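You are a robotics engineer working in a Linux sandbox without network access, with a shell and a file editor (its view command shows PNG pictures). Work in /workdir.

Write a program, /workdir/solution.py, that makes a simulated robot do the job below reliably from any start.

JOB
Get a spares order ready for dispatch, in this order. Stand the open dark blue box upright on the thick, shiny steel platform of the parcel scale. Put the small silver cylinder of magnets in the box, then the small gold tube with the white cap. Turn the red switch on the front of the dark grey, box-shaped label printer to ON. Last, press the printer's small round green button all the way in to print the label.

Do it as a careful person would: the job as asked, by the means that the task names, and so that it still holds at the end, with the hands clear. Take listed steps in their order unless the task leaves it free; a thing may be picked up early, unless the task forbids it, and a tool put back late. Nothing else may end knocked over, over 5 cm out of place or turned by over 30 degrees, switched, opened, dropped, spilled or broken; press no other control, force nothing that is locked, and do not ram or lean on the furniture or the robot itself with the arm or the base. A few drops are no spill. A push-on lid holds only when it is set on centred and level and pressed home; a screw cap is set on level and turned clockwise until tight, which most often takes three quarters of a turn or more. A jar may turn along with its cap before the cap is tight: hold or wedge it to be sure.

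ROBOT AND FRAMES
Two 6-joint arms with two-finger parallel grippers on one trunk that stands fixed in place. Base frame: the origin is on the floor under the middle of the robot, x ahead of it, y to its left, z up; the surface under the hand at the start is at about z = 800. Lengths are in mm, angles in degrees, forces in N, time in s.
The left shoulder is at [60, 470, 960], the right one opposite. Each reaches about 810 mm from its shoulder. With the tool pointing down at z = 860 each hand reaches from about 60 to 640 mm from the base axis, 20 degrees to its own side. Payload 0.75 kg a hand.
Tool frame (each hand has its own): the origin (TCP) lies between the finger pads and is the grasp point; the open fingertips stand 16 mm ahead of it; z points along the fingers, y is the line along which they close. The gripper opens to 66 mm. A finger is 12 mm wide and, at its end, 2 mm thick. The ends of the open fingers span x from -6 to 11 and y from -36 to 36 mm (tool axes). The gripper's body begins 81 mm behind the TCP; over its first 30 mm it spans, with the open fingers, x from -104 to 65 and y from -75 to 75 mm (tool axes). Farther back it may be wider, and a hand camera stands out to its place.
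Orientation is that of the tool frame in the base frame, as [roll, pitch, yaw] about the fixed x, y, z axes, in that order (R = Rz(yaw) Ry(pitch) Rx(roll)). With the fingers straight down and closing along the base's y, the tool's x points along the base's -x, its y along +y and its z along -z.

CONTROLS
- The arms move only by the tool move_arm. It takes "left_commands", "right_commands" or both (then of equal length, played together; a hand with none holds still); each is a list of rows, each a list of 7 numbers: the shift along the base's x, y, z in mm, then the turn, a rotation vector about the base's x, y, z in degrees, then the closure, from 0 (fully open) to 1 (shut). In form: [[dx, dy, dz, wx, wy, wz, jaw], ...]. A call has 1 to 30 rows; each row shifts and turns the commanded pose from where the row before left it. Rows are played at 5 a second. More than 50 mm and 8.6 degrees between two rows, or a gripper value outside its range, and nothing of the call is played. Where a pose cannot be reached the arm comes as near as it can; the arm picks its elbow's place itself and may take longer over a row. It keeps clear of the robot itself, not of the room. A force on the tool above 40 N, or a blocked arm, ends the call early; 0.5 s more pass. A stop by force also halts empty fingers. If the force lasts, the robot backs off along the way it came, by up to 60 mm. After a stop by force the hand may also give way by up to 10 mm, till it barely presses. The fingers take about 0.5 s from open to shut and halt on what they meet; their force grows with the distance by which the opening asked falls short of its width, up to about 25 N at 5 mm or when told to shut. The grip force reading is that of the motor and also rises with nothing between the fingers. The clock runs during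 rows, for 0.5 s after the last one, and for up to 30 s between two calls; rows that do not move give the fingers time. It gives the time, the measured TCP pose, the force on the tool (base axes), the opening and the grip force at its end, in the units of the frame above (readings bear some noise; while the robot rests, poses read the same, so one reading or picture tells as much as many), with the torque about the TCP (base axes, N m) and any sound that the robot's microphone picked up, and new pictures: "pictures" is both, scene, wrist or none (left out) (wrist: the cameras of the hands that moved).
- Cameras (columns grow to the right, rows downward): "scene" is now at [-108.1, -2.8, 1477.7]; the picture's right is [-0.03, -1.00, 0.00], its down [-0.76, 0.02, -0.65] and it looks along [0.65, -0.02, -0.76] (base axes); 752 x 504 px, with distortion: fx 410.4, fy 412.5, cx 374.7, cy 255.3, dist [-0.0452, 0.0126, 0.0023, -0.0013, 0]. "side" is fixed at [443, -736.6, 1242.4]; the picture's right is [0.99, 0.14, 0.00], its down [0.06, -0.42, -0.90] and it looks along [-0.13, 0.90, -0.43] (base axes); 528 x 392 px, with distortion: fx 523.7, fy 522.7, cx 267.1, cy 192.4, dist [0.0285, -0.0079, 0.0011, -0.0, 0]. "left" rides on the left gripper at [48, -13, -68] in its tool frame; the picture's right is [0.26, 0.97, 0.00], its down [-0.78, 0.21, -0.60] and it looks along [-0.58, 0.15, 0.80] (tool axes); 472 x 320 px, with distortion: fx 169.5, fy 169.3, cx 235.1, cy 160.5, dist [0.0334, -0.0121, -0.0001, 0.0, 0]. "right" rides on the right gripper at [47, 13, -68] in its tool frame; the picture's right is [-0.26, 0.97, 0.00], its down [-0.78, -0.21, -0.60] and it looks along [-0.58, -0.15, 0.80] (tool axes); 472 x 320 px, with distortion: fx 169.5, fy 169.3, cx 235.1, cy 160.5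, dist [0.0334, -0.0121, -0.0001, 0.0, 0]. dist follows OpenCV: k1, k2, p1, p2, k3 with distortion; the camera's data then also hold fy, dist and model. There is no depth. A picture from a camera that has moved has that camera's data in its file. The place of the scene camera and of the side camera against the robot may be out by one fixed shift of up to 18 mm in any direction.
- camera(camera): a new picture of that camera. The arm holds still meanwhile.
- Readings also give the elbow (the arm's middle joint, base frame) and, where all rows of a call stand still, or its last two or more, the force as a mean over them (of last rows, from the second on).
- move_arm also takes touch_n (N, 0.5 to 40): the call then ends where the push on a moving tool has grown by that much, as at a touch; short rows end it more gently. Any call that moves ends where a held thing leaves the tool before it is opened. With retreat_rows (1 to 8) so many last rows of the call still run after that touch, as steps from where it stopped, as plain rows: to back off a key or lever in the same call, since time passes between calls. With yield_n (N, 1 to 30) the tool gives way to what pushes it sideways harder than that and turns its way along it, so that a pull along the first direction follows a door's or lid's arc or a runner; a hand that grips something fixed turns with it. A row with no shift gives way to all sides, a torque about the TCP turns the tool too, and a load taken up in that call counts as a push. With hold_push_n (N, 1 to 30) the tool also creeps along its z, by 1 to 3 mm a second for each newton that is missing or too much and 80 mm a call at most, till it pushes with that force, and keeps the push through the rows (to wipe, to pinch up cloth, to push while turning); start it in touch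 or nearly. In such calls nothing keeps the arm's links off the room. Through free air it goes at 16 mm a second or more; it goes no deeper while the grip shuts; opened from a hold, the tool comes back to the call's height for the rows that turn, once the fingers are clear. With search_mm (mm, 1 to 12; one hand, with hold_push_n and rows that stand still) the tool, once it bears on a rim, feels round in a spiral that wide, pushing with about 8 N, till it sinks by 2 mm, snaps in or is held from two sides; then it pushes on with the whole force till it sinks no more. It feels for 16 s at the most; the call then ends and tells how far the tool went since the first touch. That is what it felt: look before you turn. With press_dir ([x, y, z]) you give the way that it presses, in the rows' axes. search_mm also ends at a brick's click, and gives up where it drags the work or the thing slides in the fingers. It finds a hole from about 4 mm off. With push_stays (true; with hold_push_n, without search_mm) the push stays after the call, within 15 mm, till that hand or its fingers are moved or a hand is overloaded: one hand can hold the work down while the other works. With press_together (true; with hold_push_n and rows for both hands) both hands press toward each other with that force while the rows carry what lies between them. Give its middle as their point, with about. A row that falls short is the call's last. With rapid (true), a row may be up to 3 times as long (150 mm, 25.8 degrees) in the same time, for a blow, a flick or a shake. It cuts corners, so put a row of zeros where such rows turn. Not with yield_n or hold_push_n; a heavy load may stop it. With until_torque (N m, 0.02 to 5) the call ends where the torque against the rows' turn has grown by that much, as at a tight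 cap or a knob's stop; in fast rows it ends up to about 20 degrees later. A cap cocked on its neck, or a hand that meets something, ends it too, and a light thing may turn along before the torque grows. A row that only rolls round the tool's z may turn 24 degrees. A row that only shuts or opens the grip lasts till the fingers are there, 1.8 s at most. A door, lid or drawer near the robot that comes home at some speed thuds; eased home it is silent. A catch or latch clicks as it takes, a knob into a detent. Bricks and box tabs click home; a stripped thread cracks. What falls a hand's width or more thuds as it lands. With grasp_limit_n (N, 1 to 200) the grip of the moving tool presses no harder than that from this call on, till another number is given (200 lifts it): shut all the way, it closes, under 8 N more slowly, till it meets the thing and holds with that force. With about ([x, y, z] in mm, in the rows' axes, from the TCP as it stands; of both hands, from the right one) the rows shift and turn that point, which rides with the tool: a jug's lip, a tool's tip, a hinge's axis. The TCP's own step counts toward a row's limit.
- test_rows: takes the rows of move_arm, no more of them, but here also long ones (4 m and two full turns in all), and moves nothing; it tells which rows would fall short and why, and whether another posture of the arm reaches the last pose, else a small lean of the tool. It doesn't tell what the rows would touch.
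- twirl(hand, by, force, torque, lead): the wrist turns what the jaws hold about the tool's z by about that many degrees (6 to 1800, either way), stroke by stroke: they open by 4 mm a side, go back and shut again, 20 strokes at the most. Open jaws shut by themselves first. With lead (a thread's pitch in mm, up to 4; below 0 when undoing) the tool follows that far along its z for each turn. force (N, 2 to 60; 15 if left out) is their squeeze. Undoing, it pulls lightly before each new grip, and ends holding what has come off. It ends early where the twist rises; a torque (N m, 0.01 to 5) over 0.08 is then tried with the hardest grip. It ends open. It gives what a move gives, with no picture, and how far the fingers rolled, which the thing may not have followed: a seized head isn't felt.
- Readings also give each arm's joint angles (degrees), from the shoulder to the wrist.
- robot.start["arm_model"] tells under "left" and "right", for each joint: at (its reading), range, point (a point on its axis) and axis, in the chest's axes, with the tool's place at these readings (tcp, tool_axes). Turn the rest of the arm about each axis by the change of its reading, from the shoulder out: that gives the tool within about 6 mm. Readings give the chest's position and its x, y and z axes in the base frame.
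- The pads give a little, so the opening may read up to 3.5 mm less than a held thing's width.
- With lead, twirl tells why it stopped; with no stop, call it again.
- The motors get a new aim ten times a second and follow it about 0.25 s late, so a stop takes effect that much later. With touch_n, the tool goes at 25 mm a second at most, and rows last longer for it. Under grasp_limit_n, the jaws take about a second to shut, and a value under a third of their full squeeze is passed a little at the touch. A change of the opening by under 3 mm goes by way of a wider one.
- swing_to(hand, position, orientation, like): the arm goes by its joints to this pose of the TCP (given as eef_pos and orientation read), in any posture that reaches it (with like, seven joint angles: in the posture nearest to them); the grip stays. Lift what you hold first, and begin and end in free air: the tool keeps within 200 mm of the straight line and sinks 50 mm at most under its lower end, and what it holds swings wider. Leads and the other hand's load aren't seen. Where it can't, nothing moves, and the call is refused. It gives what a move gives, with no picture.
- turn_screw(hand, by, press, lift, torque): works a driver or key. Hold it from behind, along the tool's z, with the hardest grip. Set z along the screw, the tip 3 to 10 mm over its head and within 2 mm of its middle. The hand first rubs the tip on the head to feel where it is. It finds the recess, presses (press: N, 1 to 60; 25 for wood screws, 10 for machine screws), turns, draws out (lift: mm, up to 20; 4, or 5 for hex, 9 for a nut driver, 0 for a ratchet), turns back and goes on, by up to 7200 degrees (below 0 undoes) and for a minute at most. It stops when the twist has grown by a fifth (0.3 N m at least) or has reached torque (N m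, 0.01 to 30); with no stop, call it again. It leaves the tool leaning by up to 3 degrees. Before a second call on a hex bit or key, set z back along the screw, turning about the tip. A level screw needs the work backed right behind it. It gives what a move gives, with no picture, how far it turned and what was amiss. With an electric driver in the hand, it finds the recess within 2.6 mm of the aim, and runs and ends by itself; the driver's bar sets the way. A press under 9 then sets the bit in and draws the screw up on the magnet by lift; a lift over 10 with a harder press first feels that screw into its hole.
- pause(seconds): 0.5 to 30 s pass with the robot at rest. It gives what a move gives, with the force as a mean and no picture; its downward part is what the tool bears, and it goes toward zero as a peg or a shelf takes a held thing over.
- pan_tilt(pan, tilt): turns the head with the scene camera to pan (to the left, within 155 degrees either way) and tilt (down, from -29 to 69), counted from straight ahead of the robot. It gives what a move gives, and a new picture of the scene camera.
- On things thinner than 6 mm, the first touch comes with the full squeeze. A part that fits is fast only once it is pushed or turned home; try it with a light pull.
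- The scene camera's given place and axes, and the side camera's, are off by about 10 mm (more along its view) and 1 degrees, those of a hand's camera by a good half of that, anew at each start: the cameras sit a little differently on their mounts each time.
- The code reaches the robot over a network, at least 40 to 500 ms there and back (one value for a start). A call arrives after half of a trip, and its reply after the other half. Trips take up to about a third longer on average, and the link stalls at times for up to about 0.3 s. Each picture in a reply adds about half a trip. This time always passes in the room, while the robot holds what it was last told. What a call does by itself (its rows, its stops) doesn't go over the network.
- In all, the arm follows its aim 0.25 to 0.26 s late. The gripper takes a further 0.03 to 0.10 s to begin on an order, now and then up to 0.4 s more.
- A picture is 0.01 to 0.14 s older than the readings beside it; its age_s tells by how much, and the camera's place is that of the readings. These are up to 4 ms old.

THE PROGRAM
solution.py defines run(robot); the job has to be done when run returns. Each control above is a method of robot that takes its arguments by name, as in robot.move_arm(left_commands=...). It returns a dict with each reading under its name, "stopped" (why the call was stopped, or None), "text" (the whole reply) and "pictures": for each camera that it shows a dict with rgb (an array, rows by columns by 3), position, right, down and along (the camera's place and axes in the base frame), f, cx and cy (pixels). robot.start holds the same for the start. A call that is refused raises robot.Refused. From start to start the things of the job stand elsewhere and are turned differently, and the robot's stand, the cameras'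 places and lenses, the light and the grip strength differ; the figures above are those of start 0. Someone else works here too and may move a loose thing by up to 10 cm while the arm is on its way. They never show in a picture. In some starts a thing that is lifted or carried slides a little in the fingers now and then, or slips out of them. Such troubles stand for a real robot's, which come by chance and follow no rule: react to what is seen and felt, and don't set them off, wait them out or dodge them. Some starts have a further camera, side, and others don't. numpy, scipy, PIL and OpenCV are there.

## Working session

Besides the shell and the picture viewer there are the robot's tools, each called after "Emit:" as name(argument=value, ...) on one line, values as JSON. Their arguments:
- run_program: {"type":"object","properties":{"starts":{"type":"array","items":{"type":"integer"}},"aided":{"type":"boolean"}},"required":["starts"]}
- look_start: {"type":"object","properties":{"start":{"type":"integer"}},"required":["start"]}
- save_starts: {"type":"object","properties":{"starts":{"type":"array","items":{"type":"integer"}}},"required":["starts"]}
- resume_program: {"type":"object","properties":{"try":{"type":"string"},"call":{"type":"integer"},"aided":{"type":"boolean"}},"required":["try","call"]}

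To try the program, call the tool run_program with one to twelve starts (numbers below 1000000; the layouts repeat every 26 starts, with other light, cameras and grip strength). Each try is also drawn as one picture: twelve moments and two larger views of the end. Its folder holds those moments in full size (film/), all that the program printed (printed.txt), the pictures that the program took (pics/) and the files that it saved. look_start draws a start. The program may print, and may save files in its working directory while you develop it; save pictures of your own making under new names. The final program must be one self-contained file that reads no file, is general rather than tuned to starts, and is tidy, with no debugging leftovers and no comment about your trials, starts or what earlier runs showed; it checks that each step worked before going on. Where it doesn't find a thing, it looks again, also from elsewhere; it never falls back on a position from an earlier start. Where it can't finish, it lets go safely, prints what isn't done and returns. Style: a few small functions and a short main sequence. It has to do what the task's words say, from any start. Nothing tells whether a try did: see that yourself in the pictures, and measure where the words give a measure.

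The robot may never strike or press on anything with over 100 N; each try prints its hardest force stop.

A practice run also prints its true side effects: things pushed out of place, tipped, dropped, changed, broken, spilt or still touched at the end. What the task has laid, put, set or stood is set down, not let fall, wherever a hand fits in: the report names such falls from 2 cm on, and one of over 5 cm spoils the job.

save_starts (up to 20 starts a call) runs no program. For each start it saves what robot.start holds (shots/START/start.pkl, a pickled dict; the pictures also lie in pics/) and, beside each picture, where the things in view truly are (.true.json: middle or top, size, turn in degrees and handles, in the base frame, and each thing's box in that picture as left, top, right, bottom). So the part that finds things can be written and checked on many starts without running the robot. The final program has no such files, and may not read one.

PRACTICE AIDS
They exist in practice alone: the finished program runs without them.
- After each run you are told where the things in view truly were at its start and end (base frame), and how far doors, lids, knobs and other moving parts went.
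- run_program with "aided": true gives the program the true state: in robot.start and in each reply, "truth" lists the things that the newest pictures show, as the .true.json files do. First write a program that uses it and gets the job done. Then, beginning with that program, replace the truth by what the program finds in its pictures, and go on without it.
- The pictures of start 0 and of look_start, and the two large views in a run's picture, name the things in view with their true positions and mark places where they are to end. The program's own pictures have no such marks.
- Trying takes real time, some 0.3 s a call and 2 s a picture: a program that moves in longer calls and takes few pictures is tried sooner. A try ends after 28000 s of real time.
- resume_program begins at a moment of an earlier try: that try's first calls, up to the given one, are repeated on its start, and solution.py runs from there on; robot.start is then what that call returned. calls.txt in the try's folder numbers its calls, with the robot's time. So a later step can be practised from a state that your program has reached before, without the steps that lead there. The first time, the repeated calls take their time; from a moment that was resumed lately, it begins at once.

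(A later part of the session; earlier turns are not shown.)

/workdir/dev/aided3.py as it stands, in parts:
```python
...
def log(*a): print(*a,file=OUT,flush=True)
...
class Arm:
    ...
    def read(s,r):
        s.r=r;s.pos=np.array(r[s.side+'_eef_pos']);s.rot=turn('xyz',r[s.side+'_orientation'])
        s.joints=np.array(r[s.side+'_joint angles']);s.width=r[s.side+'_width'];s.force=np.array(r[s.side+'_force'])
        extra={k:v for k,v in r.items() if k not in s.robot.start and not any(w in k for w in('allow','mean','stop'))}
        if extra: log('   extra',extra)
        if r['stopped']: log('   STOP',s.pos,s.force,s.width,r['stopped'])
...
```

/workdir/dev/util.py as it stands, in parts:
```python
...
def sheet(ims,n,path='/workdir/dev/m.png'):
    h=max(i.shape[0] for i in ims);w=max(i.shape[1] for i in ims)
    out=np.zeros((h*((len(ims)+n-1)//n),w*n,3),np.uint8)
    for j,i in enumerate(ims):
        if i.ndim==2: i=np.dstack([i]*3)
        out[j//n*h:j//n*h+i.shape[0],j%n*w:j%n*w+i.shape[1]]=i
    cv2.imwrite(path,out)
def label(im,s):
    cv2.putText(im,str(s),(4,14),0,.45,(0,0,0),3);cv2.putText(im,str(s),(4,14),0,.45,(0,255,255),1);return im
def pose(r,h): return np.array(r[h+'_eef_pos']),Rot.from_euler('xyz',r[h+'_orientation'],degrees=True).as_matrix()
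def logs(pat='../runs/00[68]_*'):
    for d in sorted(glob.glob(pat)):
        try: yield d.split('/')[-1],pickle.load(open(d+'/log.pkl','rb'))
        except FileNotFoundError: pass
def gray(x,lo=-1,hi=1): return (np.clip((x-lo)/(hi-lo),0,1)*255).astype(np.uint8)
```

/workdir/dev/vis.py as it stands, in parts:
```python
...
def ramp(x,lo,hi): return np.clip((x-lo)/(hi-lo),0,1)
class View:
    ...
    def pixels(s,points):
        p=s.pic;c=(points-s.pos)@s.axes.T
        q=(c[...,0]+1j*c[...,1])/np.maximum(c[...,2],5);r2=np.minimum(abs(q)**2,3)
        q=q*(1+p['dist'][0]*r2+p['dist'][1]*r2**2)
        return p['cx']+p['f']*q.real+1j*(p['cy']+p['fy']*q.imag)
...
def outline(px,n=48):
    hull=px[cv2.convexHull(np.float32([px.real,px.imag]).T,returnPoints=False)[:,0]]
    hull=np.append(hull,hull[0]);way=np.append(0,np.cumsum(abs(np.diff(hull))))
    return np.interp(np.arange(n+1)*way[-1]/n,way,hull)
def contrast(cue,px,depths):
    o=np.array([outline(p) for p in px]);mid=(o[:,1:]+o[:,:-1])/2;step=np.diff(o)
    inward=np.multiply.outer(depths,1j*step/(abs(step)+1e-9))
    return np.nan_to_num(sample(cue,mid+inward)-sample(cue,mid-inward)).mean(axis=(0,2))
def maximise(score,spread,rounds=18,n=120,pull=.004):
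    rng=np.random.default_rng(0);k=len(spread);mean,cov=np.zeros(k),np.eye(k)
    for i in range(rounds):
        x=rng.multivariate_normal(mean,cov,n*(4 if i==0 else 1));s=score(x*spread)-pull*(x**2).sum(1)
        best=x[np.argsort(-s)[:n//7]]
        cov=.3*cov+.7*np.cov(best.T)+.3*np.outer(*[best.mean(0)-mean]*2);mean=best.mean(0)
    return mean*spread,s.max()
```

```bash
cd /workdir; cat dev/aided3.py; echo -----; cat dev/kin.py
```

```text
import numpy as np, pickle, itertools
from collections import namedtuple
from scipy.spatial.transform import Rotation as Rot
np.set_printoptions(precision=1,suppress=True,linewidth=200)
LOG=[]
OUT=open('out.txt','w')
def log(*a): print(*a,file=OUT,flush=True)
TABLE=800.; UP=np.array([0,0,1.])
def turn(axes,a): return Rot.from_euler(axes,a,degrees=True)
def tool(yaw=0,tilt=0): return turn('yz',[180-tilt,yaw])
def wrap(a): return (a+180)%360-180
Solid=namedtuple('Solid','pos rot half')
class Arm:
    def __init__(s,robot,side):
        s.robot,s.side,s.jaw=robot,side,0
        s.shoulder=np.add(robot.start['chest position'],robot.start['arm_model'][side]['point'][1])
        s.read(robot.start);s.goal=s.rot
    def read(s,r):
        s.r=r;s.pos=np.array(r[s.side+'_eef_pos']);s.rot=turn('xyz',r[s.side+'_orientation'])
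        s.joints=np.array(r[s.side+'_joint angles']);s.width=r[s.side+'_width'];s.force=np.array(r[s.side+'_force'])
        extra={k:v for k,v in r.items() if k not in s.robot.start and not any(w in k for w in('allow','mean','stop'))}
        if extra: log('   extra',extra)
        if r['stopped']: log('   STOP',s.pos,s.force,s.width,r['stopped'])
    def play(s,rows,**k):
        for i in range(0,len(rows),30):
            s.read(s.robot.move_arm(**{s.side+'_commands':[[*map(float,x),s.jaw] for x in rows[i:i+30]]},**k))
            if s.r['stopped']: return s.r['stopped']
    def move(s,pos,rot=None,tol=None,step=25,**k):
        rot=s.goal=s.goal if rot is None else rot;pos=np.array(pos,float)
        errs=[]
        for i in range(8):
            gap=np.r_[pos-s.pos,(rot*s.rot.inv()).as_rotvec(degrees=True)]
            n=int(np.ceil(max(np.linalg.norm(gap[:3])/step,np.linalg.norm(gap[3:])/6,1)))
            st=s.play([gap/n]*n,**k)
            if st: return st
            e=np.linalg.norm(pos-s.pos);errs.append(round(float(e),1))
            if tol is None or e<tol: break
        log(s.side,pos,errs,'F',s.force,'w',s.width)
    def swing(s,pos,rot,like):
        s.goal=rot
        s.read(s.robot.swing_to(hand=s.side,position=list(map(float,pos)),orientation=list(rot.as_euler('xyz',degrees=True)),like=like));log('swing',s.pos-pos,s.joints)
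    def grip(s,width,**k):
        s.jaw=1-width/66;s.play([np.zeros(6)]*2,**k);log(s.side,'grip',width,s.width,s.r[s.side+'_grip_force'],s.force,s.pos)
    def look(s,tag):
        r=s.robot.camera(camera=s.side);LOG.append((tag,s.side,{**s.r,**r}));return r
    def bearing(s,p): return np.degrees(np.arctan2(p[1]-s.shoulder[1],p[0]-s.shoulder[0]))
    def reaches(s,p,yaw,tilt): return abs(wrap(yaw-s.bearing(p)))<100 and np.linalg.norm(p-tool(yaw,tilt).apply([0,0,200])-s.shoulder)<596
    def park(s):
        s.move([280,s.shoulder[1]*.9,1060],tool(0),step=35)
def things(r):
    T={t['name']:t for t in r['truth']};W={}
    for k,n in(('box','box base'),('magnets','magnet stack'),('tube','eyelet refill tube')):
        if n in T: W[k]=Solid(np.array(T[n]['centre']),turn('z',T[n]['yaw']),np.array(T[n]['size'])/2);log('  ',k,T[n]['centre'],T[n]['yaw'],T[n]['tilt']) if T[n]['tilt'] else 0
    return T,W
def survey(robot,tag):
    r=robot.camera(camera='scene');LOG.append((tag,'scene',r))
    T,W=things(r);I=Rot.identity();pl=np.array(T['parcel scale platform']['top']);sw=np.array(T['label printer power switch']['pivot'])
    W['scale']=Solid(pl+[28,0,-30],I,np.array([188,170,30]))
    W['printer']=Solid(sw+[90,-52,0],I,np.array([120,95,75]))
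    W['tray']=Solid(sw+[-42,-52,-62],I,np.array([43,57,13]))
    return T,W
def hand_points(w):
    pts=[(x,s*(w/2+y),16-d) for d in (0,10,20,35,50,70) for x in(-6-.42*d,0,6+.35*d) for y in(0,3+.35*d) for s in(1,-1)]
    return np.array(pts+[(x,y,-81) for x in(-104,-50,0,40) for y in(-75,-25,25,75)]+[(x,y,z) for x,z in((45,-50),(65,-68)) for y in(-25,0,25)])
def clearance(pts,solids):
    return min(np.max(abs(s.rot.inv().apply(pts-s.pos))-s.half,axis=1).min() for s in solids)
def yaw_of(s): return s.rot.as_euler('xyz',degrees=True)[2]
def wall_grasps(b):
    for k,sl,flip,tilt in itertools.product(range(4),(0,-.2,.2,-.4,.4),(90,-90),(0,8,16,24)):
        half,length=b.half[k%2],b.half[1-k%2]
        a=yaw_of(b)+90*k
        yield tilt+abs(sl*length)+half*.5,b.pos+turn('z',a).apply([half-1,sl*length,8]),a+flip,tilt
def rod_grasps(c):
    for yaw,tilt in itertools.product(range(-180,180,15),(0,8,16)):
        yield abs(tilt-4)+.1*abs(yaw),c.pos+UP*(c.half[2]-13),yaw,tilt
def best_grasp(arm,name,W):
    others=[s for n,s in W.items() if n!=name];hp=hand_points(30 if name=='box' else 42);out=[]
    for cost,p,yaw,tilt in (wall_grasps if name=='box' else rod_grasps)(W[name]):
        if arm.reaches(p+85*UP,yaw,tilt):
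            c=clearance(p+tool(yaw,tilt).apply(hp),others)
            out.append((cost+.1*abs(wrap(yaw-arm.bearing(p)))+4*max(0,20-c),p,yaw,tilt,c))
    return min(out,key=lambda g:g[0],default=None)
def set_down(arm,p,rot,width,tag):
    arm.move(p+16*UP,rot,step=12,tol=4)
    arm.move(p-12*UP,rot,step=3,touch_n=max(5,13-arm.force[2]))
    log('down at',arm.pos-p)
    arm.grip(width)
    arm.move(arm.pos+75*UP,step=12)
    arm.grip(66)
    arm.look(tag+' after')
def run(robot):
  try:
    LOG.append(('start','',robot.start))
    L,R=Arm(robot,'left'),Arm(robot,'right')
    for a in (L,R): a.park();r=a.look('park')
    log(list(r))
    robot.pan_tilt(pan=0,tilt=50)
    for name,dy in(('box',0),('magnets',-28),('tube',28)):
        for _ in range(5):
            T,W=survey(robot,name);pl=np.array(T['parcel scale platform']['top'])
            if name not in W or W[name].pos[2]>860: break
            c=W[name].pos
            arm=L if best_grasp(L,name,W) else R
            g=best_grasp(arm,name,W);log('GRASP',name,arm.side,g)
            _,p,yaw,tilt,_=g;rot=tool(yaw,tilt);w=30 if name=='box' else 42
            arm.move(p+85*UP,rot,step=35);r=arm.look(name+' far')
            if np.linalg.norm(things(r)[1].get(name,W['scale']).pos-c)>5: log('MOVED far');arm.park();continue
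            arm.move(p+42*UP,rot,tol=3);r=arm.look(name+' near')
            if np.linalg.norm(things(r)[1].get(name,W['scale']).pos-c)>5: log('MOVED near');arm.park();continue
            arm.grip(w)
            arm.move(p,rot,tol=2,step=10);arm.look(name+' at')
            arm.grip(0)
            off=turn('z',-yaw).apply(p-c)
            if arm is R: q,y2=np.array([pl[0]-(160 if name=='box' else 200),pl[1]-270 if name=='box' else -40,c[2]]),yaw;z=p[2]+65
            elif name=='box': q,y2=pl+[-40,0,23],(-90 if abs(off[1])<60 else 0);z=p[2]+85
            else: q,y2=W['box'].pos+[0,dy,-20+W[name].half[2]],-90;z=q[2]+off[2]+65
            q=q+turn('z',y2).apply(off)
            if arm.width>.8 and not (arm.move([*p[:2],min(z,p[2]+85)],step=15) or arm.look(name+' lifted') is None or (z>p[2]+85 and arm.move([*(.85*p[:2]+.15*q[:2]),z])) or arm.move([*q[:2],z],tool(y2,tilt),step=20,tol=5)):
                arm.look(name+' over')
                set_down(arm,q,tool(y2,tilt),w-6,name)
            else: log('LOST');arm.look(name+' lost');arm.grip(66);arm.move(arm.pos+50*UP)
            arm.park()
    sw=np.array(T['label printer power switch']['handles'][0]);bt=np.array(T['label printer print button']['handles'][0])
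    r0=turn('x',-45)*tool(0,60)
    R.swing(sw+[-130,-60,110],tool(0,60),[35,0,0,110,60,-40,-40]);R.look('panel')
    R.move(sw+[-70,0,15],r0,tol=4);R.look('switch far')
    R.move(sw+[-35,0,0],r0,tol=2);R.look('switch near')
    now=lambda r,n:[t['now'] for t in r['truth'] if n in t['name']]
    R.grip(44)
    R.move(sw+[-11,0,0],r0,tol=2,step=8);R.look('switch at')
    R.grip(0)
    R.play([np.array([0,0,0,4,0,0])]*18,yield_n=4);log('TURN',R.pos-sw,(R.rot*r0.inv()).as_rotvec(degrees=True),R.force,R.r['right_ft_torque'],R.width)
    for i in range(5):
        st=R.play([np.array([0,0,0,2,0,0])]*3,yield_n=4,until_torque=1.,pictures='wrist');log('TURN',R.pos-sw,(R.rot*r0.inv()).as_rotvec(degrees=True),R.force,R.r['right_ft_torque'],R.width,now(R.r,'printer power'))
        if st: break
    R.grip(44);R.goal=R.rot
    R.move(sw+[-45,0,0],step=10);R.grip(66);R.look('switch after')
    rb=tool(0,60)
    R.move(bt+[-70,0,25],rb,tol=4);R.look('button far')
    R.move(bt+[-35,0,8],rb,tol=2);R.look('button near')
    R.grip(0)
    R.move(bt+[-26,0,8],rb,tol=2)
    R.play([np.array([3,0,0,0,0,0])]*9,touch_n=14,pictures='wrist');log('PRESS',R.pos-bt,R.force,now(R.r,'print button'))
    R.move(bt+[-70,0,25],step=10);R.grip(66)
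    R.move(sw+[-130,-60,110])
    R.swing([280,-423,1060],tool(0),[12,-25,0,113,0,91,12])
    survey(robot,'end')
  finally:
    pickle.dump(LOG,open('log.pkl','wb'))
-----
from util import *
from scipy.optimize import least_squares
def fk(m,q):
    p=np.array(m['tcp']);R=Rot.from_matrix(np.array(m['tool_axes']).T)
    for j in range(6,-1,-1):
        A=Rot.from_rotvec(np.radians(q[j]-m['at'][j])*np.array(m['axis'][j]))
        p=A.apply(p-m['point'][j])+m['point'][j];R=A*R
    return p+[0,0,960],R
def ik(m,p,R,q0):
    def f(q):
        a,A=fk(m,q);return np.r_[a-p,200*(A*R.inv()).as_rotvec(),q[2]]
    return least_squares(f,q0).x
def jac(m,q):
    p,R=fk(m,q);J=[]
    for j in (0,1,3,4,5,6):
        d=np.array(q,float);d[j]+=.01;a,A=fk(m,d);J.append(np.r_[(a-p)/1000,(A*R.inv()).as_rotvec()]/np.radians(.01))
    return np.array(J).T
def turn(axes,a): return Rot.from_euler(axes,a,degrees=True)
def tool(yaw=0,tilt=0): return turn('yz',[180-tilt,yaw])
```

```bash
cd /workdir/dev; python - <<'E'
s=open('vis.py').read()
s=s.replace('''def contrast(cue,px,depths):
    o=np.array([outline(p) for p in px]);mid=(o[:,1:]+o[:,:-1])/2;step=np.diff(o)''','''def path(corners,n=10):
    corners=np.array(corners,float);return np.array([np.interp(np.arange(n*(len(corners)-1)+1)/n,range(len(corners)),c) for c in corners.T]).T
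def hulls(px): return np.array([outline(p) for p in px])
def contrast(cue,o,depths):
    mid=(o[:,1:]+o[:,:-1])/2;step=np.diff(o)''')
open('vis.py','w').write(s)
E
cat > fing1.py <<'E'
from util import *
from vis import *
from scipy.optimize import minimize
def fingers(m,w):
    x0,x1,a0,a1,ay,ai=m
    return [path([(x,s*(w/2+y),z) for x,y,z in [(x0-a0*30,ai*30,-14),(x0,0,16),(x1,0,16),(x1+a1*25,ay*25,-9)]][::s]) for s in(1,-1)]
def sc(e,m,d,depths=(1,2,4)):
    v,cue,q,Q,w=e
    return np.mean([contrast(cue,v.pixels(q+(f-d[:,None])@Q.T),depths) for f in fingers(m,w)],0)
m=np.array([-5,6.5,.32,.3,.3,0.05]);D=[]
for n,L in logs():
    for h in('left','right'):
        E=[]
        for w in(66,42,30):
            rs=[r for t,s,r in L if s==h and abs(r[h+'_width']-w)<.6]
            if not rs: continue
            vs=[View(r['pictures'][h]) for r in rs];g=np.max([np.exp(v.light) for v in vs],0)
            E.append((vs[0],1-ramp(g,30,150),*pose(rs[0],h),rs[0][h+'_width']))
        D.append([E,None,n+h])
print([sc(e[0][0],m,np.zeros((1,3)),(9,)) for e in D])
for it in range(3):
    for e in D: e[1],s=maximise(lambda d:sc(e[0][0],m,d,(1.5,4,9) if it==0 else (1,2,4)),np.array([5,5,6.]),pull=0.001)
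    ds=np.array([e[1] for e in D]);print(np.round(m,3).tolist(),ds.mean(0),ds.std(0))
    if it<2: m=minimize(lambda m:-np.mean([sc(x,m,e[1][None])[0] for e in D for x in e[0]]),m,method='L-BFGS-B',options=dict(maxiter=10,eps=1e-3)).x
ims=[]
for e in D:
    print(e[2],e[1],[np.round(maximise(lambda d:sc(x,m,d+e[1]),np.array([2,2,2.]),pull=0)[0],1) for x in e[0]])
for e in D[:3]:
  for v,cue,q,Q,w in e[0][:2]:
    im=cv2.resize(np.dstack([gray(-cue,-1.3,0)]*3),None,fx=2,fy=2)
    for f in fingers(m,w):
        o=v.pixels(q+(f-e[1])@Q.T)*2+.5+.5j;cv2.polylines(im,[np.int32(np.c_[o.real,o.imag].round())],False,(0,0,255))
    ims.append(im[140:420,230:730])
sheet(ims,3)
E
time python fing1.py
```

```text
[array([0.5], dtype=float32), array([0.1], dtype=float32), array([0.4], dtype=float32), array([0.7], dtype=float32), array([0.4], dtype=float32), array([0.4], dtype=float32), array([0.3], dtype=float32), array([0.4], dtype=float32), array([0.5], dtype=float32), array([0.4], dtype=float32), array([0.5], dtype=float32), array([0.4], dtype=float32), array([0.4], dtype=float32), array([0.5], dtype=float32), array([0.1], dtype=float32), array([0.5], dtype=float32), array([0.1], dtype=float32), array([0.2], dtype=float32)]
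[-5.0, 6.5, 0.32, 0.3, 0.3, 0.05] [-4.6 -0.6  4.5] [3.9 3.3 3.2]
[-4.943, 6.545, 0.356, 0.176, 0.594, 0.131] [-4.6 -0.6  4. ] [4.1 3.5 3.3]
[-4.926, 6.545, 0.4, 0.154, 0.629, 0.154] [-4.7 -0.6  3.9] [4.1 3.5 3.3]
006_start2left [-6.4  1.2  6.4] [array([-0., -0.,  0.]), array([1.5, 1.9, 0. ]), array([ 2.1,  2.2, -1.6])]
006_start2right [-10.6  -2.1   2.6] [array([-0., -0.,  0.]), array([ 0.8, -0.4, -0.8])]
008_start1left [-6.3 -0.1  3.7] [array([-0., -0.,  0.]), array([-0.,  2., -3.]), array([-5.6,  1.9, 13.5])]
008_start1right [1.7 1.7 0. ] [array([ 0.,  0., -0.])]
008_start11left [-7.  -2.   4.5] [array([-0.,  0.,  0.]), array([ 0.3,  1.6, -1.9]), array([ 1.5, -0.2, -4.8])]
008_start11right [-6.5 -4.4  2.7] [array([ 0.,  0., -0.]), array([ 1.5, -0.8, -0.4])]
008_start12left [-3.3 -6.8  9.7] [array([-0., -0.,  0.]), array([ 0.5,  1.2, -1.4]), array([-0.5,  0.9, -0.7])]
008_start12right [-5.7  3.2  0.5] [array([-0.,  0.,  0.]), array([ 1.3, -1.3,  0.3])]
008_start19left [-5.6  1.3  1.4] [array([-0.,  0., -0.]), array([-0.4,  0.6, -1.5]), array([-6.9, -0.1, 14.2])]
008_start19right [ 5.3  4.  -0.8] [array([0., 0., 0.]), array([ 1.6, -0.5, -0.5])]
008_start20left [-2.4 -4.9  1.2] [array([-0., -0.,  0.]), array([-1.7,  0.7, -2.8]), array([-0.9,  1.4,  1.8])]
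008_start20right [-3.7 -5.2  8.2] [array([-0.,  0.,  0.]), array([ 0.7, -0.2, -0.8])]
008_start22left [-6.3  3.1  1.5] [array([-0., -0.,  0.]), array([0.7, 1.9, 0.2])]
008_start22right [-4.4  1.   4.7] [array([-0.,  0.,  0.]), array([ 0.7, -1. , -0.3])]
008_start4left [ 2.4 -7.   1.3] [array([ 0., -0., -0.]), array([ 0.4,  0.7, -1.3]), array([-4.4,  1. ,  5.2])]
008_start4right [-6.1  1.2  5.9] [array([-0.,  0.,  0.]), array([ 0.9, -0.7, -0.4])]
008_start5left [-10.9   2.6   6.5] [array([-0., -0.,  0.]), array([-1.2, -0.7,  0.4]), array([ 1.1,  1. , -5. ])]
008_start5right [-8.5  1.5 10.6] [array([-0., -0.,  0.]), array([ 1. , -0.2,  0. ])]
real	0m5.763s
user	0m6.671s
sys	0m0.260s
```

View /workdir/dev/m.png

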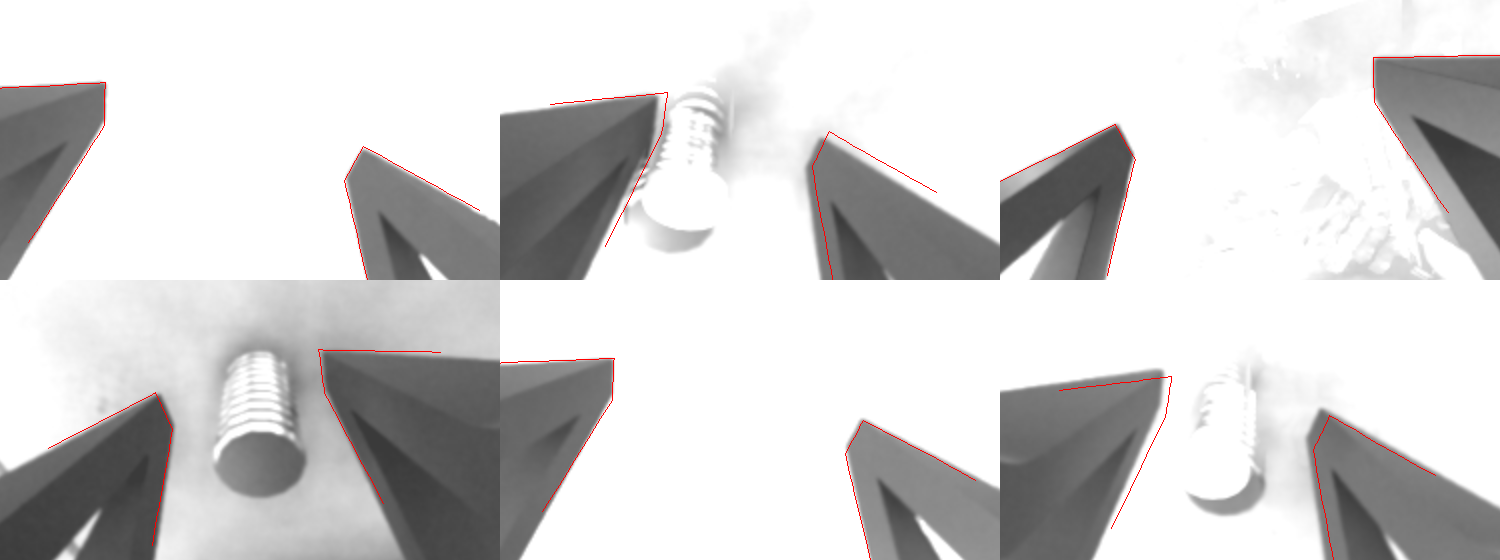

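```bash
cd /workdir/dev; cat > fing2.py <<'E'
from util import *
from vis import *
def fingers(m,w):
    x0,x1,a0,a1,ay,ai=m
    return [path([(x,s*(w/2+y),z) for x,y,z in [(x0-a0*30,ai*30,-14),(x0,0,16),(x1,0,16),(x1+a1*25,ay*25,-9)]][::s]) for s in(1,-1)]
def sc(e,m,d,depths=(1,2,4)):
    v,cue,q,Q,w=e
    return np.mean([contrast(cue,v.pixels(q+(f-d[:,None])@Q.T),depths) for f in fingers(m,w)],0)
m=np.array([-5,6.5,.36,.18,.58,0.12]);R={'left':[],'right':[]}
for i in range(40):
    s=pickle.load(open(f'../shots/{i}/start.pkl','rb'))
    for h in R:
        v=View(s['pictures'][h]);q,Q=pose(s,h);e=(v,1-ramp(np.exp(v.light),30,150),q,Q,s[h+'_width'])
        d,_=maximise(lambda d:sc(e,m,d,(1,2,4,8)),np.array([6,5,7.]),pull=0.001)
        R[h].append(np.r_[_*100,d,Q.T@(v.pos-q),v.pic['f'],v.pic['cx'],v.pic['cy'],v.axes@Q@d])
for h in R:
    a=np.array(R[h]);print(np.sort(a[:,0]));a=a[a[:,0]>50];print(len(a),a.mean(0),a.std(0),sep='\n')
E
time python fing2.py
```

```text
[17.7 24.3 24.6 25.4 26.4 27.1 27.4 28.  28.7 29.5 29.6 29.7 30.2 30.5 31.2 31.3 32.4 32.8 33.5 34.  34.2 35.4 35.9 37.5 39.9 40.  40.9 41.6 42.  43.  43.1 43.6 47.8 49.9 51.2 52.  58.  59.3 59.8
 60.2]
6
[ 56.8  -1.6  -0.7   1.6  47.1 -12.6 -68.1 169.5 235.1 160.5  -1.1   0.2   2.1]
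[3.7 4.3 3.6 3.4 0.3 0.9 0.2 0.  0.  0.  3.2 2.9 5. ]
[31.1 35.6 38.5 38.6 39.1 39.5 39.7 39.7 40.3 41.8 42.4 42.7 42.8 42.8 43.6 43.8 44.  44.  45.9 46.5 47.2 47.7 48.3 48.6 49.1 49.2 50.2 50.3 52.2 52.6 53.2 53.9 56.  56.4 56.6 57.2 57.6 58.1 62.2
 63.9]
14
[ 55.7  -2.    0.2   0.8  47.6  12.7 -67.9 169.5 235.1 160.5   0.7   1.    1.8]
[3.9 4.  4.8 7.8 0.4 0.3 0.3 0.  0.  0.  4.5 3.6 8.2]
real	0m4.098s
user	0m4.079s
sys	0m0.118s
```

```bash
cd /workdir/dev; cat >> fing2.py <<'E'
ims=[]
for i in range(0,40,3)[:12]:
    s=pickle.load(open(f'../shots/{i}/start.pkl','rb'));h=('left','right')[i%2]
    v=View(s['pictures'][h]);q,Q=pose(s,h);d=R[h][i][1:4]
    im=cv2.resize(v.pic['rgb'][...,::-1],None,fx=1.5,fy=1.5)
    for f in fingers(m,66):
        o=v.pixels(q+(f-d)@Q.T)*1.5+.25+.25j;cv2.polylines(im,[np.int32(np.c_[o.real,o.imag].round())],False,(0,0,255))
    ims.append(label(im[100:320,170:550].copy(),R[h][i][:4]))
sheet(ims,4)
for h in R:
    a=np.array(R[h]);a=a[a[:,0]>35];print(len(a),a.mean(0),a.std(0),sep='\n')
E
python fing2.py | tail -6
```

```text
19
[ 46.4  -3.4  -0.3   2.3  47.4 -12.5 -68.1 169.5 235.1 160.5  -1.2   1.2   3.7]
[8.1 3.4 3.2 3.3 0.7 0.8 0.2 0.  0.  0.  2.9 2.4 4.4]
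39
[ 47.7  -1.6   1.   -1.2  47.6  12.6 -68.  169.5 235.1 160.5   1.4   1.7  -0.2]
[7.1 4.3 4.6 8.5 0.4 0.3 0.2 0.  0.  0.  4.2 4.2 8.8]
```

View /workdir/dev/m.png

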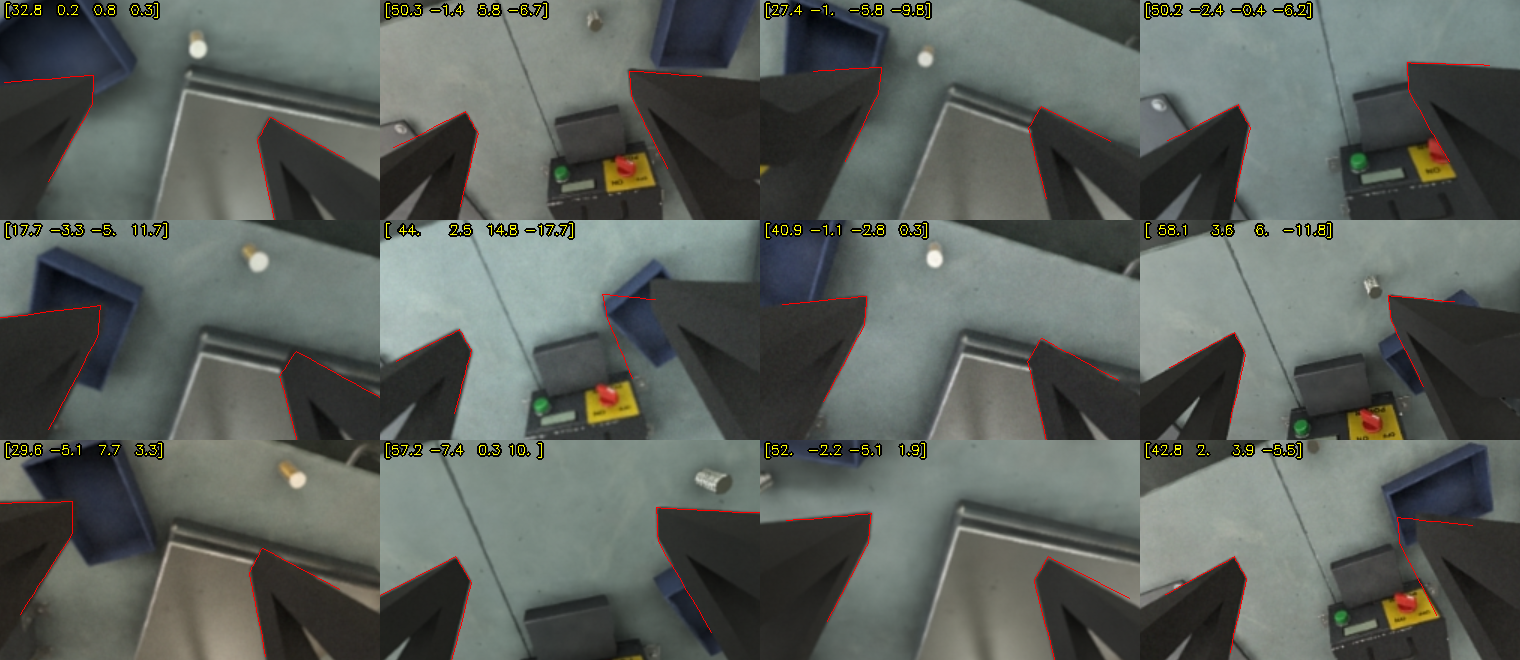

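```bash
cd /workdir/dev; cat > t1.py <<'E'
from util import *
from vis import *
ims=[]
for n,L in logs('../runs/008_start1[29]'):
    print(n,[t for t,s,r in L])
    for t,s,r in L:
        if s=='scene' and t=='box':
            v=View(r['pictures']['scene']);ims+=[v.pic['rgb'][...,::-1],gray(v.red-np.median(v.red[250:400,300:500]),-.1,.3)];break
sheet(ims,2)
E
python t1.py
```

```text
008_start12 ['start', 'park', 'park', 'box', 'box far', 'box near', 'box at', 'box lifted', 'box over', 'box after', 'box', 'magnets', 'magnets far', 'magnets near', 'magnets at', 'magnets lifted', 'magnets over', 'magnets after', 'magnets', 'magnets far', 'magnets near', 'magnets at', 'magnets lifted', 'magnets over', 'magnets after', 'magnets', 'tube', 'tube far', 'tube near', 'tube at', 'tube lifted', 'tube over', 'tube after', 'tube', 'panel', 'switch far', 'switch near', 'switch at', 'switch after', 'button far', 'button near', 'end']
008_start19 ['start', 'park', 'park', 'box', 'box far', 'box near', 'box at', 'box lifted', 'box over', 'box after', 'box', 'magnets', 'magnets far', 'magnets near', 'magnets at', 'magnets lifted', 'magnets over', 'magnets after', 'magnets', 'magnets far', 'magnets near', 'magnets at', 'magnets lifted', 'magnets lost', 'magnets', 'magnets far', 'magnets near', 'magnets at', 'magnets lifted', 'magnets over', 'magnets after', 'magnets', 'tube', 'tube far', 'tube near', 'tube at', 'tube lifted', 'tube over', 'tube after', 'tube', 'panel', 'switch far', 'switch near', 'switch at', 'switch after', 'button far', 'button near', 'end']
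```

View /workdir/dev/m.png

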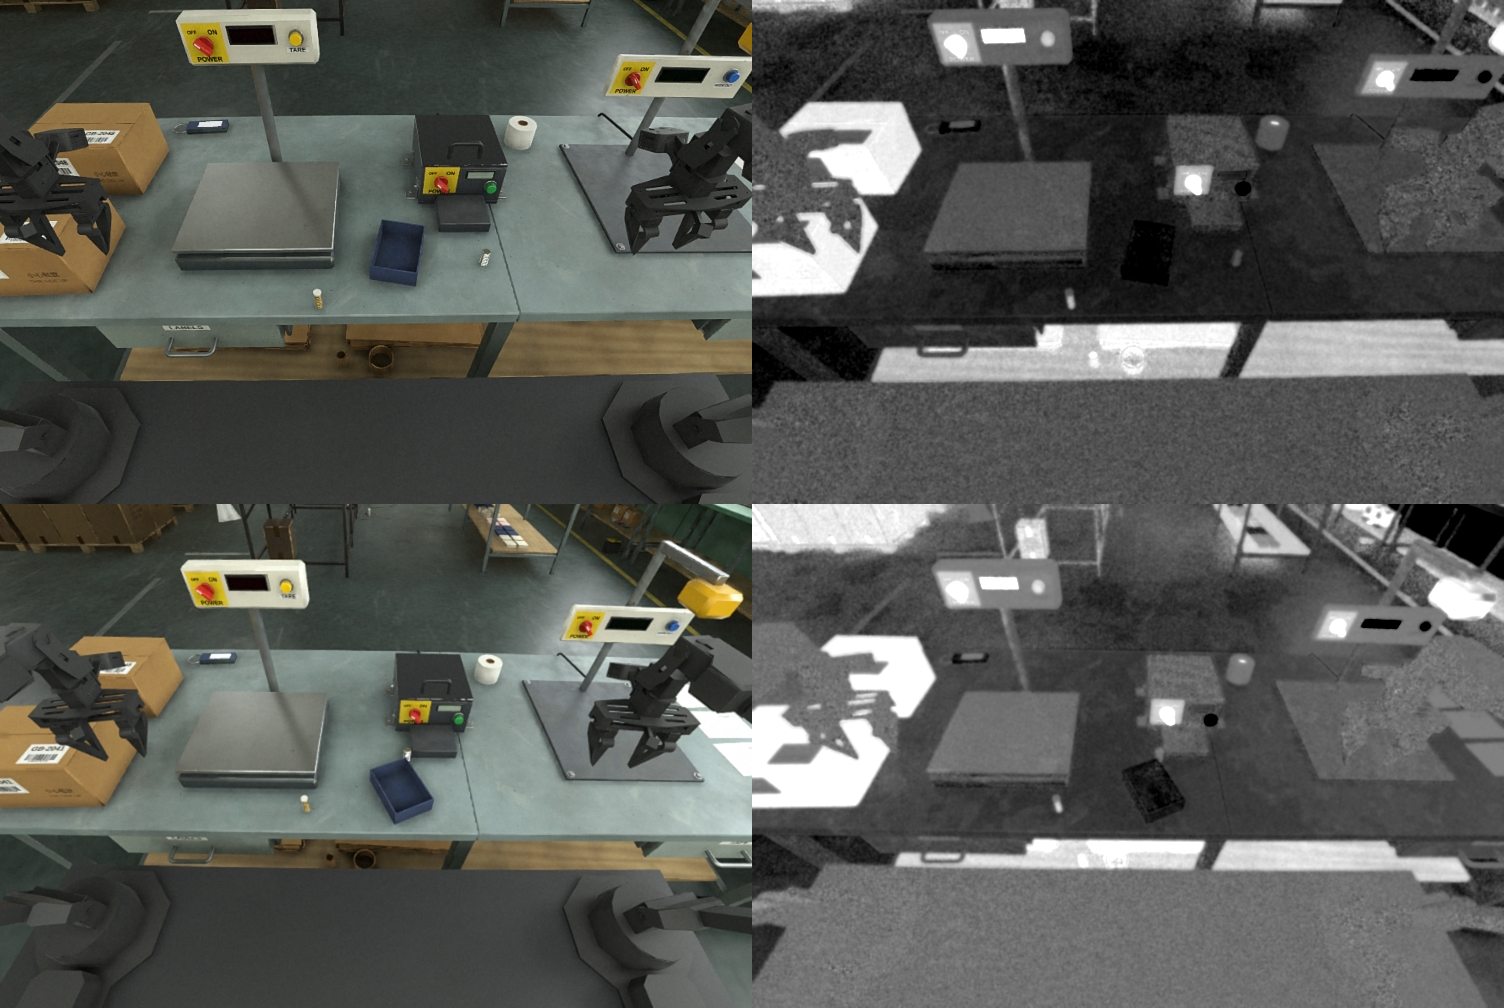

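```bash
cd /workdir/dev; cat > see.py <<'E'
import itertools
from collections import namedtuple

import cv2
import numpy as np
from numpy.linalg import norm
from scipy.ndimage import map_coordinates, maximum_filter
from scipy.spatial.transform import Rotation

UP = np.array([0.0, 0.0, 1.0])
BENCH = 800.0
PLATFORM_TOP = BENCH + 59
HALF = {'box': (70, 50, 22.5), 'magnets': (9, 9, 20), 'tube': (8, 8, 25)}


def turn(axes, angles):
    return Rotation.from_euler(axes, angles, degrees=True)


def ramp(x, low, high):
    return np.clip((x - low) / (high - low), 0, 1)


def blur(image, sigma):
    return cv2.GaussianBlur(image, (0, 0), sigma)


class Solid(namedtuple('Solid', 'pos yaw half')):
    """A block or rod: its middle, its turn about the vertical and its half sizes."""

    def at(self, offset):
        return self.pos + turn('z', self.yaw).apply(offset)

    def local(self, points):
        return turn('z', -self.yaw).apply(points - self.pos)


def block(half, n=2):
    return np.array(list(itertools.product(np.linspace(-1, 1, n), repeat=3))) * half


def rod(half):
    ring = [(end, np.cos(a), np.sin(a)) for end in (-1, 1) for a in np.arange(16) * np.pi / 8]
    return np.roll(ring, np.argmax(abs(half - np.median(half))), axis=1) * half


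class View:
    """A picture as maps of log brightness, redness and blueness. Pixels are complex numbers."""

    def __init__(self, picture, shift=(0, 0, 0), hidden=False):
        self.picture, self.hidden = picture, hidden
        self.axes = np.array([picture[k] for k in ('right', 'down', 'along')])
        self.pos = picture['position'] + np.dot(shift, self.axes)
        r, g, b = np.log(blur(picture['rgb'].astype(np.float32), 0.8) + 8).transpose(2, 0, 1)
        self.light, self.red, self.blue = g, r - g, b - g

    def pixels(self, points):
        p, c = self.picture, (points - self.pos) @ self.axes.T
        q = (c[..., 0] + 1j * c[..., 1]) / np.maximum(c[..., 2], 5)
        r2 = np.minimum(abs(q) ** 2, 3)
        q = q * (1 + p['dist'][0] * r2 + p['dist'][1] * r2 ** 2)
        return p['cx'] + p['f'] * q.real + 1j * (p['cy'] + p['fy'] * q.imag)

    def on_plane(self, pixel, point, normal=UP):
        p = self.picture
        lens = np.array([[p['f'], 0, p['cx']], [0, p['fy'], p['cy']], [0, 0, 1]])
        flat = cv2.undistortPoints(np.array([[pixel.real, pixel.imag]]), lens, np.array(p['dist']))
        ray = np.append(flat, 1) @ self.axes
        return self.pos + ray * ((point - self.pos) @ normal) / (ray @ normal)

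    def scale(self, point):
        return self.picture['f'] / max((point - self.pos) @ self.axes[2], 40)


def sample(image, pixels):
    return map_coordinates(image, [pixels.imag, pixels.real], order=1, cval=np.nan)


def blobs(mask, least=30):
    _, _, stats, middles = cv2.connectedComponentsWithStats(mask.astype(np.uint8))
    return [complex(*middles[i]) for i in np.argsort(-stats[:, 4]) if i and stats[i, 4] >= least]


def resample(corners, stations, n):
    return np.interp(np.linspace(0, stations[-1], n + 1), stations, corners)


def outline(pixels):
    order = cv2.convexHull(np.float32([pixels.real, pixels.imag]).T, returnPoints=False)[:, 0]
    hull = pixels[np.append(order, order[0])]
    return resample(hull, np.append(0, np.cumsum(abs(np.diff(hull)))), 48)


def contrast(cue, lines, depths):
    """For each line, how much stronger the cue is on its inner side than on its outer side."""
    middle, step = (lines[:, 1:] + lines[:, :-1]) / 2, np.diff(lines)
    inward = np.multiply.outer(depths, 1j * step / (abs(step) + 1e-9))
    gain = sample(cue, middle + inward) - sample(cue, middle - inward)
    return np.nan_to_num(gain, nan=0.25).mean(axis=(0, 2))


def maximise(score, spread):
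    """Cross-entropy search round zero, with a slight liking for small values."""
    rng, mean, cov = np.random.default_rng(0), np.zeros(len(spread)), np.eye(len(spread))
    for count in [400] + [100] * 17:
        x = rng.multivariate_normal(mean, cov, count)
        scores = score(x * spread) - 0.004 * (x ** 2).sum(axis=1)
        best = x[np.argsort(-scores)[:15]]
        cov = 0.3 * cov + 0.7 * np.cov(best.T) + 0.3 * np.outer(*[best.mean(axis=0) - mean] * 2)
        mean = best.mean(axis=0)
    return scores.max(), mean * spread


def fit(view, cue, shape, guess, spread):
    """Shift and turn a solid till its outline lies on the edge of the cue: (score, solid)."""
    cue, points = np.where(view.hidden, np.nan, cue), shape(guess.half)
    deep = np.median(guess.half) * view.scale(guess.pos)
    depths = np.geomspace(1.2, max(2.2, 0.35 * deep), 3)

    def score(x):
        axes = turn('xyz', x[:, 3:] + [0, 0, guess.yaw]).as_matrix()
        pixels = view.pixels(guess.pos + x[:, None, :3] + points @ axes.transpose(0, 2, 1))
        return contrast(cue, np.array([outline(p) for p in pixels]), depths)

    quality, x = maximise(score, np.array(spread))
    DBG.append((quality,x,guess.pos + x[:3] + turn('xyz', x[3:] + [0, 0, guess.yaw]).apply(points),cue))
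    return quality, Solid(guess.pos + x[:3], guess.yaw + x[5], guess.half)
DBG=[]

def best(fits, least):
    quality, solid = max(fits, key=lambda f: f[0], default=(0, None))
    return solid if quality > least else None


def surface_colour(view, channel, surface):
    """The usual value of a map over the visible part of a flat surface."""
    values = sample(np.where(view.hidden, np.nan, channel), view.pixels(surface.at(block(surface.half, 12))))
    return np.median(values[np.isfinite(values)]) if np.isfinite(values).any() else np.median(channel)


WORKTOP = Solid(np.array([450, -100, BENCH]), 0, (200, 400, 0))

def find_platform(view):
    warmth = view.red - np.percentile(sample(view.red,view.pixels(WORKTOP.at(block(WORKTOP.half,12)))),35)
    cue = ramp(warmth, 0.02, 0.12) * ramp(warmth, 0.35, 0.25)
    patches = cv2.erode(np.uint8(blur(cue, 1.5) > 0.5), np.ones((15, 15)))
    places = [view.on_plane(p, PLATFORM_TOP * UP) for p in blobs(patches, 1000)]
    return best([fit(view, cue, block, Solid(p, 0, (140, 160, 0)), (25, 25, 3, 0.5, 0.5, 8))
                 for p in places if 300 < norm(p[:2]) < 900], 0.4)


def find_box(view, heights):
    cue = ramp(view.blue, 0.15, 0.4)
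    places = [view.on_plane(p, (z + 23) * UP) for p in blobs(cue > 0.5, 300)[:1] for z in heights]
    return best([fit(view, cue, block, Solid(p, yaw, HALF['box']), (20, 20, 4, 2, 2, 25))
                 for p in places for yaw in (0, 60, 120)], 0.45)
E
cat > t2.py <<'E'
from util import *
from see import *
import time
def T(r): return {t['name']:t for t in r['truth']}
def scenes():
    for n,L in logs():
        for t,s,r in L:
            if s=='scene': yield n+t,r['pictures']['scene'],T(r);break
    for i in range(40):
        s=pickle.load(open(f'../shots/{i}/start.pkl','rb'));tr=[]
        for f in glob.glob(f'../shots/{i}/pics/*.true.json'):
            j=json.load(open(f));tr+=j if isinstance(j,list) else j['things']
        yield str(i),s['pictures']['scene'],T({'truth':tr})
def wrap(a,m=360): return (a+m/2)%m-m/2
if __name__=='__main__':
  for n,p,t in scenes():
    v=View(p);t0=time.time();DBG.clear();pl=find_platform(v);q=[round(100*d[0]) for d in DBG];DBG.clear();b=find_box(v,[800])
    print(n,q,pl and (pl.pos-t['parcel scale platform']['top'],round(pl.yaw)),[round(100*d[0]) for d in DBG],b and (b.pos-t['box base']['centre'],round(wrap(b.yaw-t['box base']['yaw'],180))))
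  print(time.time()-t0)
E
python t2.py | sed 's/array//g; s/  */ /g'
```

```text
006_start2box [48] (([-19.3, -13.1, 4.3]), 1) [20, 27, 26] None
008_start1box [41] (([ 10.6, -26.8, 0.9]), 0) [] None
008_start11box [44, 32, 29, 25, 31, 25] (([-17.3, -16.7, 4.8]), 0) [17, 32, 32] None
008_start12box [52] (([-38.6, 4.6, 2.9]), 1) [] None
008_start19box [47] (([-39.2, 4.7, 3.6]), 0) [] None
008_start20box [42] (([-18.5, 5.7, 4.1]), 0) [28, 33, 33] None
008_start22box [27, 31, 54, 13] (([-37.3, 1.1, 0.8]), 0) [] None
008_start4box [48] (([-35.1, 6.7, 2.8]), 1) [] None
008_start5box [26, 29, 44] (([-20.6, -7.4, 2.1]), -1) [40, 22, 41] None
0 [35, 28, 28, 32] None [] None
1 [33, 14, 37] None [31, 38, 28] None
2 [7] None [18, 26, 25] None
3 [] None [] None
4 [15] None [10, 35, 8] None
5 [28, 33, 43] (([-22.8, -24.1, 4.1]), 0) [39, 19, 39] None
6 [11] None [] None
7 [32, 26, 22] None [26, 28, 25] None
8 [11] None [] None
9 [20] None [43, 43, 38] None
10 [35] None [21, 30, 31] None
11 [31, 28, 21] None [] None
12 [37, 21] None [] None
13 [34] None [] None
14 [5] None [] None
15 [36] None [36, 36, 31] None
16 [13] None [24, 26, 23] None
17 [18, 38, 24, 27, 25] None [29, 31, 29] None
18 [32, 24, 30] None [27, 24, 26] None
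19 [26, 31, 12, 24] None [13, 31, 19] None
20 [14, 33] None [62, 60, 44] (([1061.1, 2392.2, 2.9]), -40)
21 [19, 26, 18] None [] None
22 [31, 19, 26] None [] None
23 [18] None [58, 54, 57] (([ 9.8, 14.6, -3.2]), 1)
24 [] None [25, 27, 9] None
25 [27, 38] None [] None
26 [35, 18, 28] None [] None
27 [] None [28, 30, 20] None
28 [4] None [] None
29 [11] None [] None
30 [22, 29, 31, 21] None [22, 33, 33] None
31 [26, 27, 33, 27, 32] None [31, 19, 31] None
32 [5] None [] None
33 [] None [] None
34 [30, 21, 38, 29, 22] None [29, 22, 29] None
35 [20] None [] None
36 [36, 34] None [33, 35, 32] None
37 [28, 31, 27] None [44, 47, 42] (([1069. , 2279.6, -1.5]), -37)
38 [26, 35, 12] None [21, 23, 15] None
39 [25, 20, 25, 23, 31] None [] None
0.33289480209350586
```

```bash
cd /workdir/dev; cat > t3.py <<'E'
from t2 import *
def col(v,P,q=50):
    px=v.pixels(P);return [np.nanpercentile(sample(m,px),q) for m in(np.exp(v.light)/100,v.red,v.blue)]
A=[]
for n,p,t in scenes():
    v=View(p);b=t['box base']
    bench=col(v,Solid(np.array([t['parcel scale platform']['top'][0]-240,-100,800]),0,0).at(block((30,600,0),12)))
    A.append(np.r_[bench,col(v,Solid(np.array(b['centre']),b['yaw'],0).at(block((50,35,0),8)),70),col(v,t['parcel scale platform']['top']+block((100,120,0),8))]*100)
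A=np.array(A);print(A[:9]);print(np.percentile(A,[0,10,50,90,100],axis=0))
B=[]
for n,L in logs():
    for t,s,r in L:
        if t in('box far','box after'):
            v=View(r['pictures'][s]);b=T(r)['box base'];px=v.pixels(Solid(np.array(b['centre']),b['yaw'],0).at(block((50,35,0),8)))
            B.append(np.r_[np.nanpercentile(sample(v.blue,px),[30,60,90]),np.median(v.blue),np.percentile(v.blue,30),np.nanmedian(sample(np.exp(v.light)/100,px))]*100)
print(np.array(B))
E
python t3.py
```

```text
[[164.   -9.5  -3.   64.7 -13.9  27.3 142.8  -1.6  -8.7]
 [162.2  -7.9  -6.2  61.1 -12.8  24.4 142.6   0.3 -10.2]
 [154.1 -11.2  -3.   63.2 -15.8  27.6 129.6  -3.2  -7.5]
 [144.6 -10.3  -4.2  53.2 -15.7  26.6 124.   -2.   -7.5]
 [159.8 -10.5  -3.4  64.8 -15.2  27.3 141.4  -2.4  -6.7]
 [160.2  -9.   -2.9  61.3 -14.8  27.7 133.9  -1.3  -6.8]
 [165.1  -8.9  -3.8  60.7 -14.3  26.8 132.3  -1.3  -7.4]
 [138.7  -6.9  -4.7  61.9 -10.8  24.9 123.4   1.4 -10.9]
 [173.9 -10.1  -1.8  69.4 -16.1  28.8 151.7  -2.7  -5.2]]
[[122.1 -13.   -7.8  47.4 -17.3  22.7  59.3  -5.  -12.2]
 [143.9 -11.6  -6.2  54.1 -16.4  24.4 102.5  -3.5 -10.7]
 [158.6  -9.5  -4.   63.5 -14.4  26.4 133.   -1.4  -7.5]
 [171.8  -6.9  -1.8  69.  -10.9  28.6 146.2   1.4  -5.7]
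 [194.6  -5.2   1.5  72.4  -9.5  32.4 164.9   2.6  -4.5]]
[[20.7 23.1 25.9 -4.  -5.8 64.3]
 [20.6 22.7 25.9 -4.4 -6.7 55.9]
 [19.5 21.8 24.3 -6.4 -7.6 61.9]
 [19.3 21.3 24.7 -7.7 -9.6 57.3]
 [22.1 23.5 26.1 -5.  -6.8 56.6]
 [22.8 25.3 28.1 -7.6 -9.3 45.2]
 [23.2 25.8 29.7 -3.5 -5.1 53.9]
 [21.9 24.6 29.  -4.  -6.3 30.8]
 [24.  25.8 28.8 -3.7 -5.2 53.8]
 [24.5 26.6 29.6 -4.5 -6.5 49.4]
 [24.4 26.5 29.3 -4.  -5.7 50.3]
 [23.9 26.3 29.1 -6.8 -9.  51.8]
 [21.7 24.5 26.2 -5.7 -7.8 60.5]
 [20.  22.4 26.3 -5.2 -7.4 42.3]
 [22.2 24.3 27.  -3.5 -5.3 54.7]
 [21.9 23.7 28.3 -3.5 -5.6 54.9]
 [22.7 25.2 28.4 -2.9 -4.  53.7]
 [21.4 24.2 28.4 -5.2 -7.6 42.5]
 [20.7 23.5 25.6 -6.2 -8.7 52.2]]
```

```bash
cd /workdir/dev; python - <<'E'
from t2 import *
for n,p,t in scenes():
    if '12' in n:
        v=View(p);print(p['rgb'].dtype,p['rgb'][255,395],p['rgb'][290,440],v.blue[255,395],np.exp(v.light[255,395]));
        sheet([p['rgb'][100:340,150:550,::-1],gray(v.blue[100:340,150:550],-.2,.5),gray(v.red[100:340,150:550],-.2,.1)],3);break
E
```

```text
uint8 [38 49 68] [125 138 133] 0.29565287 56.5214
```

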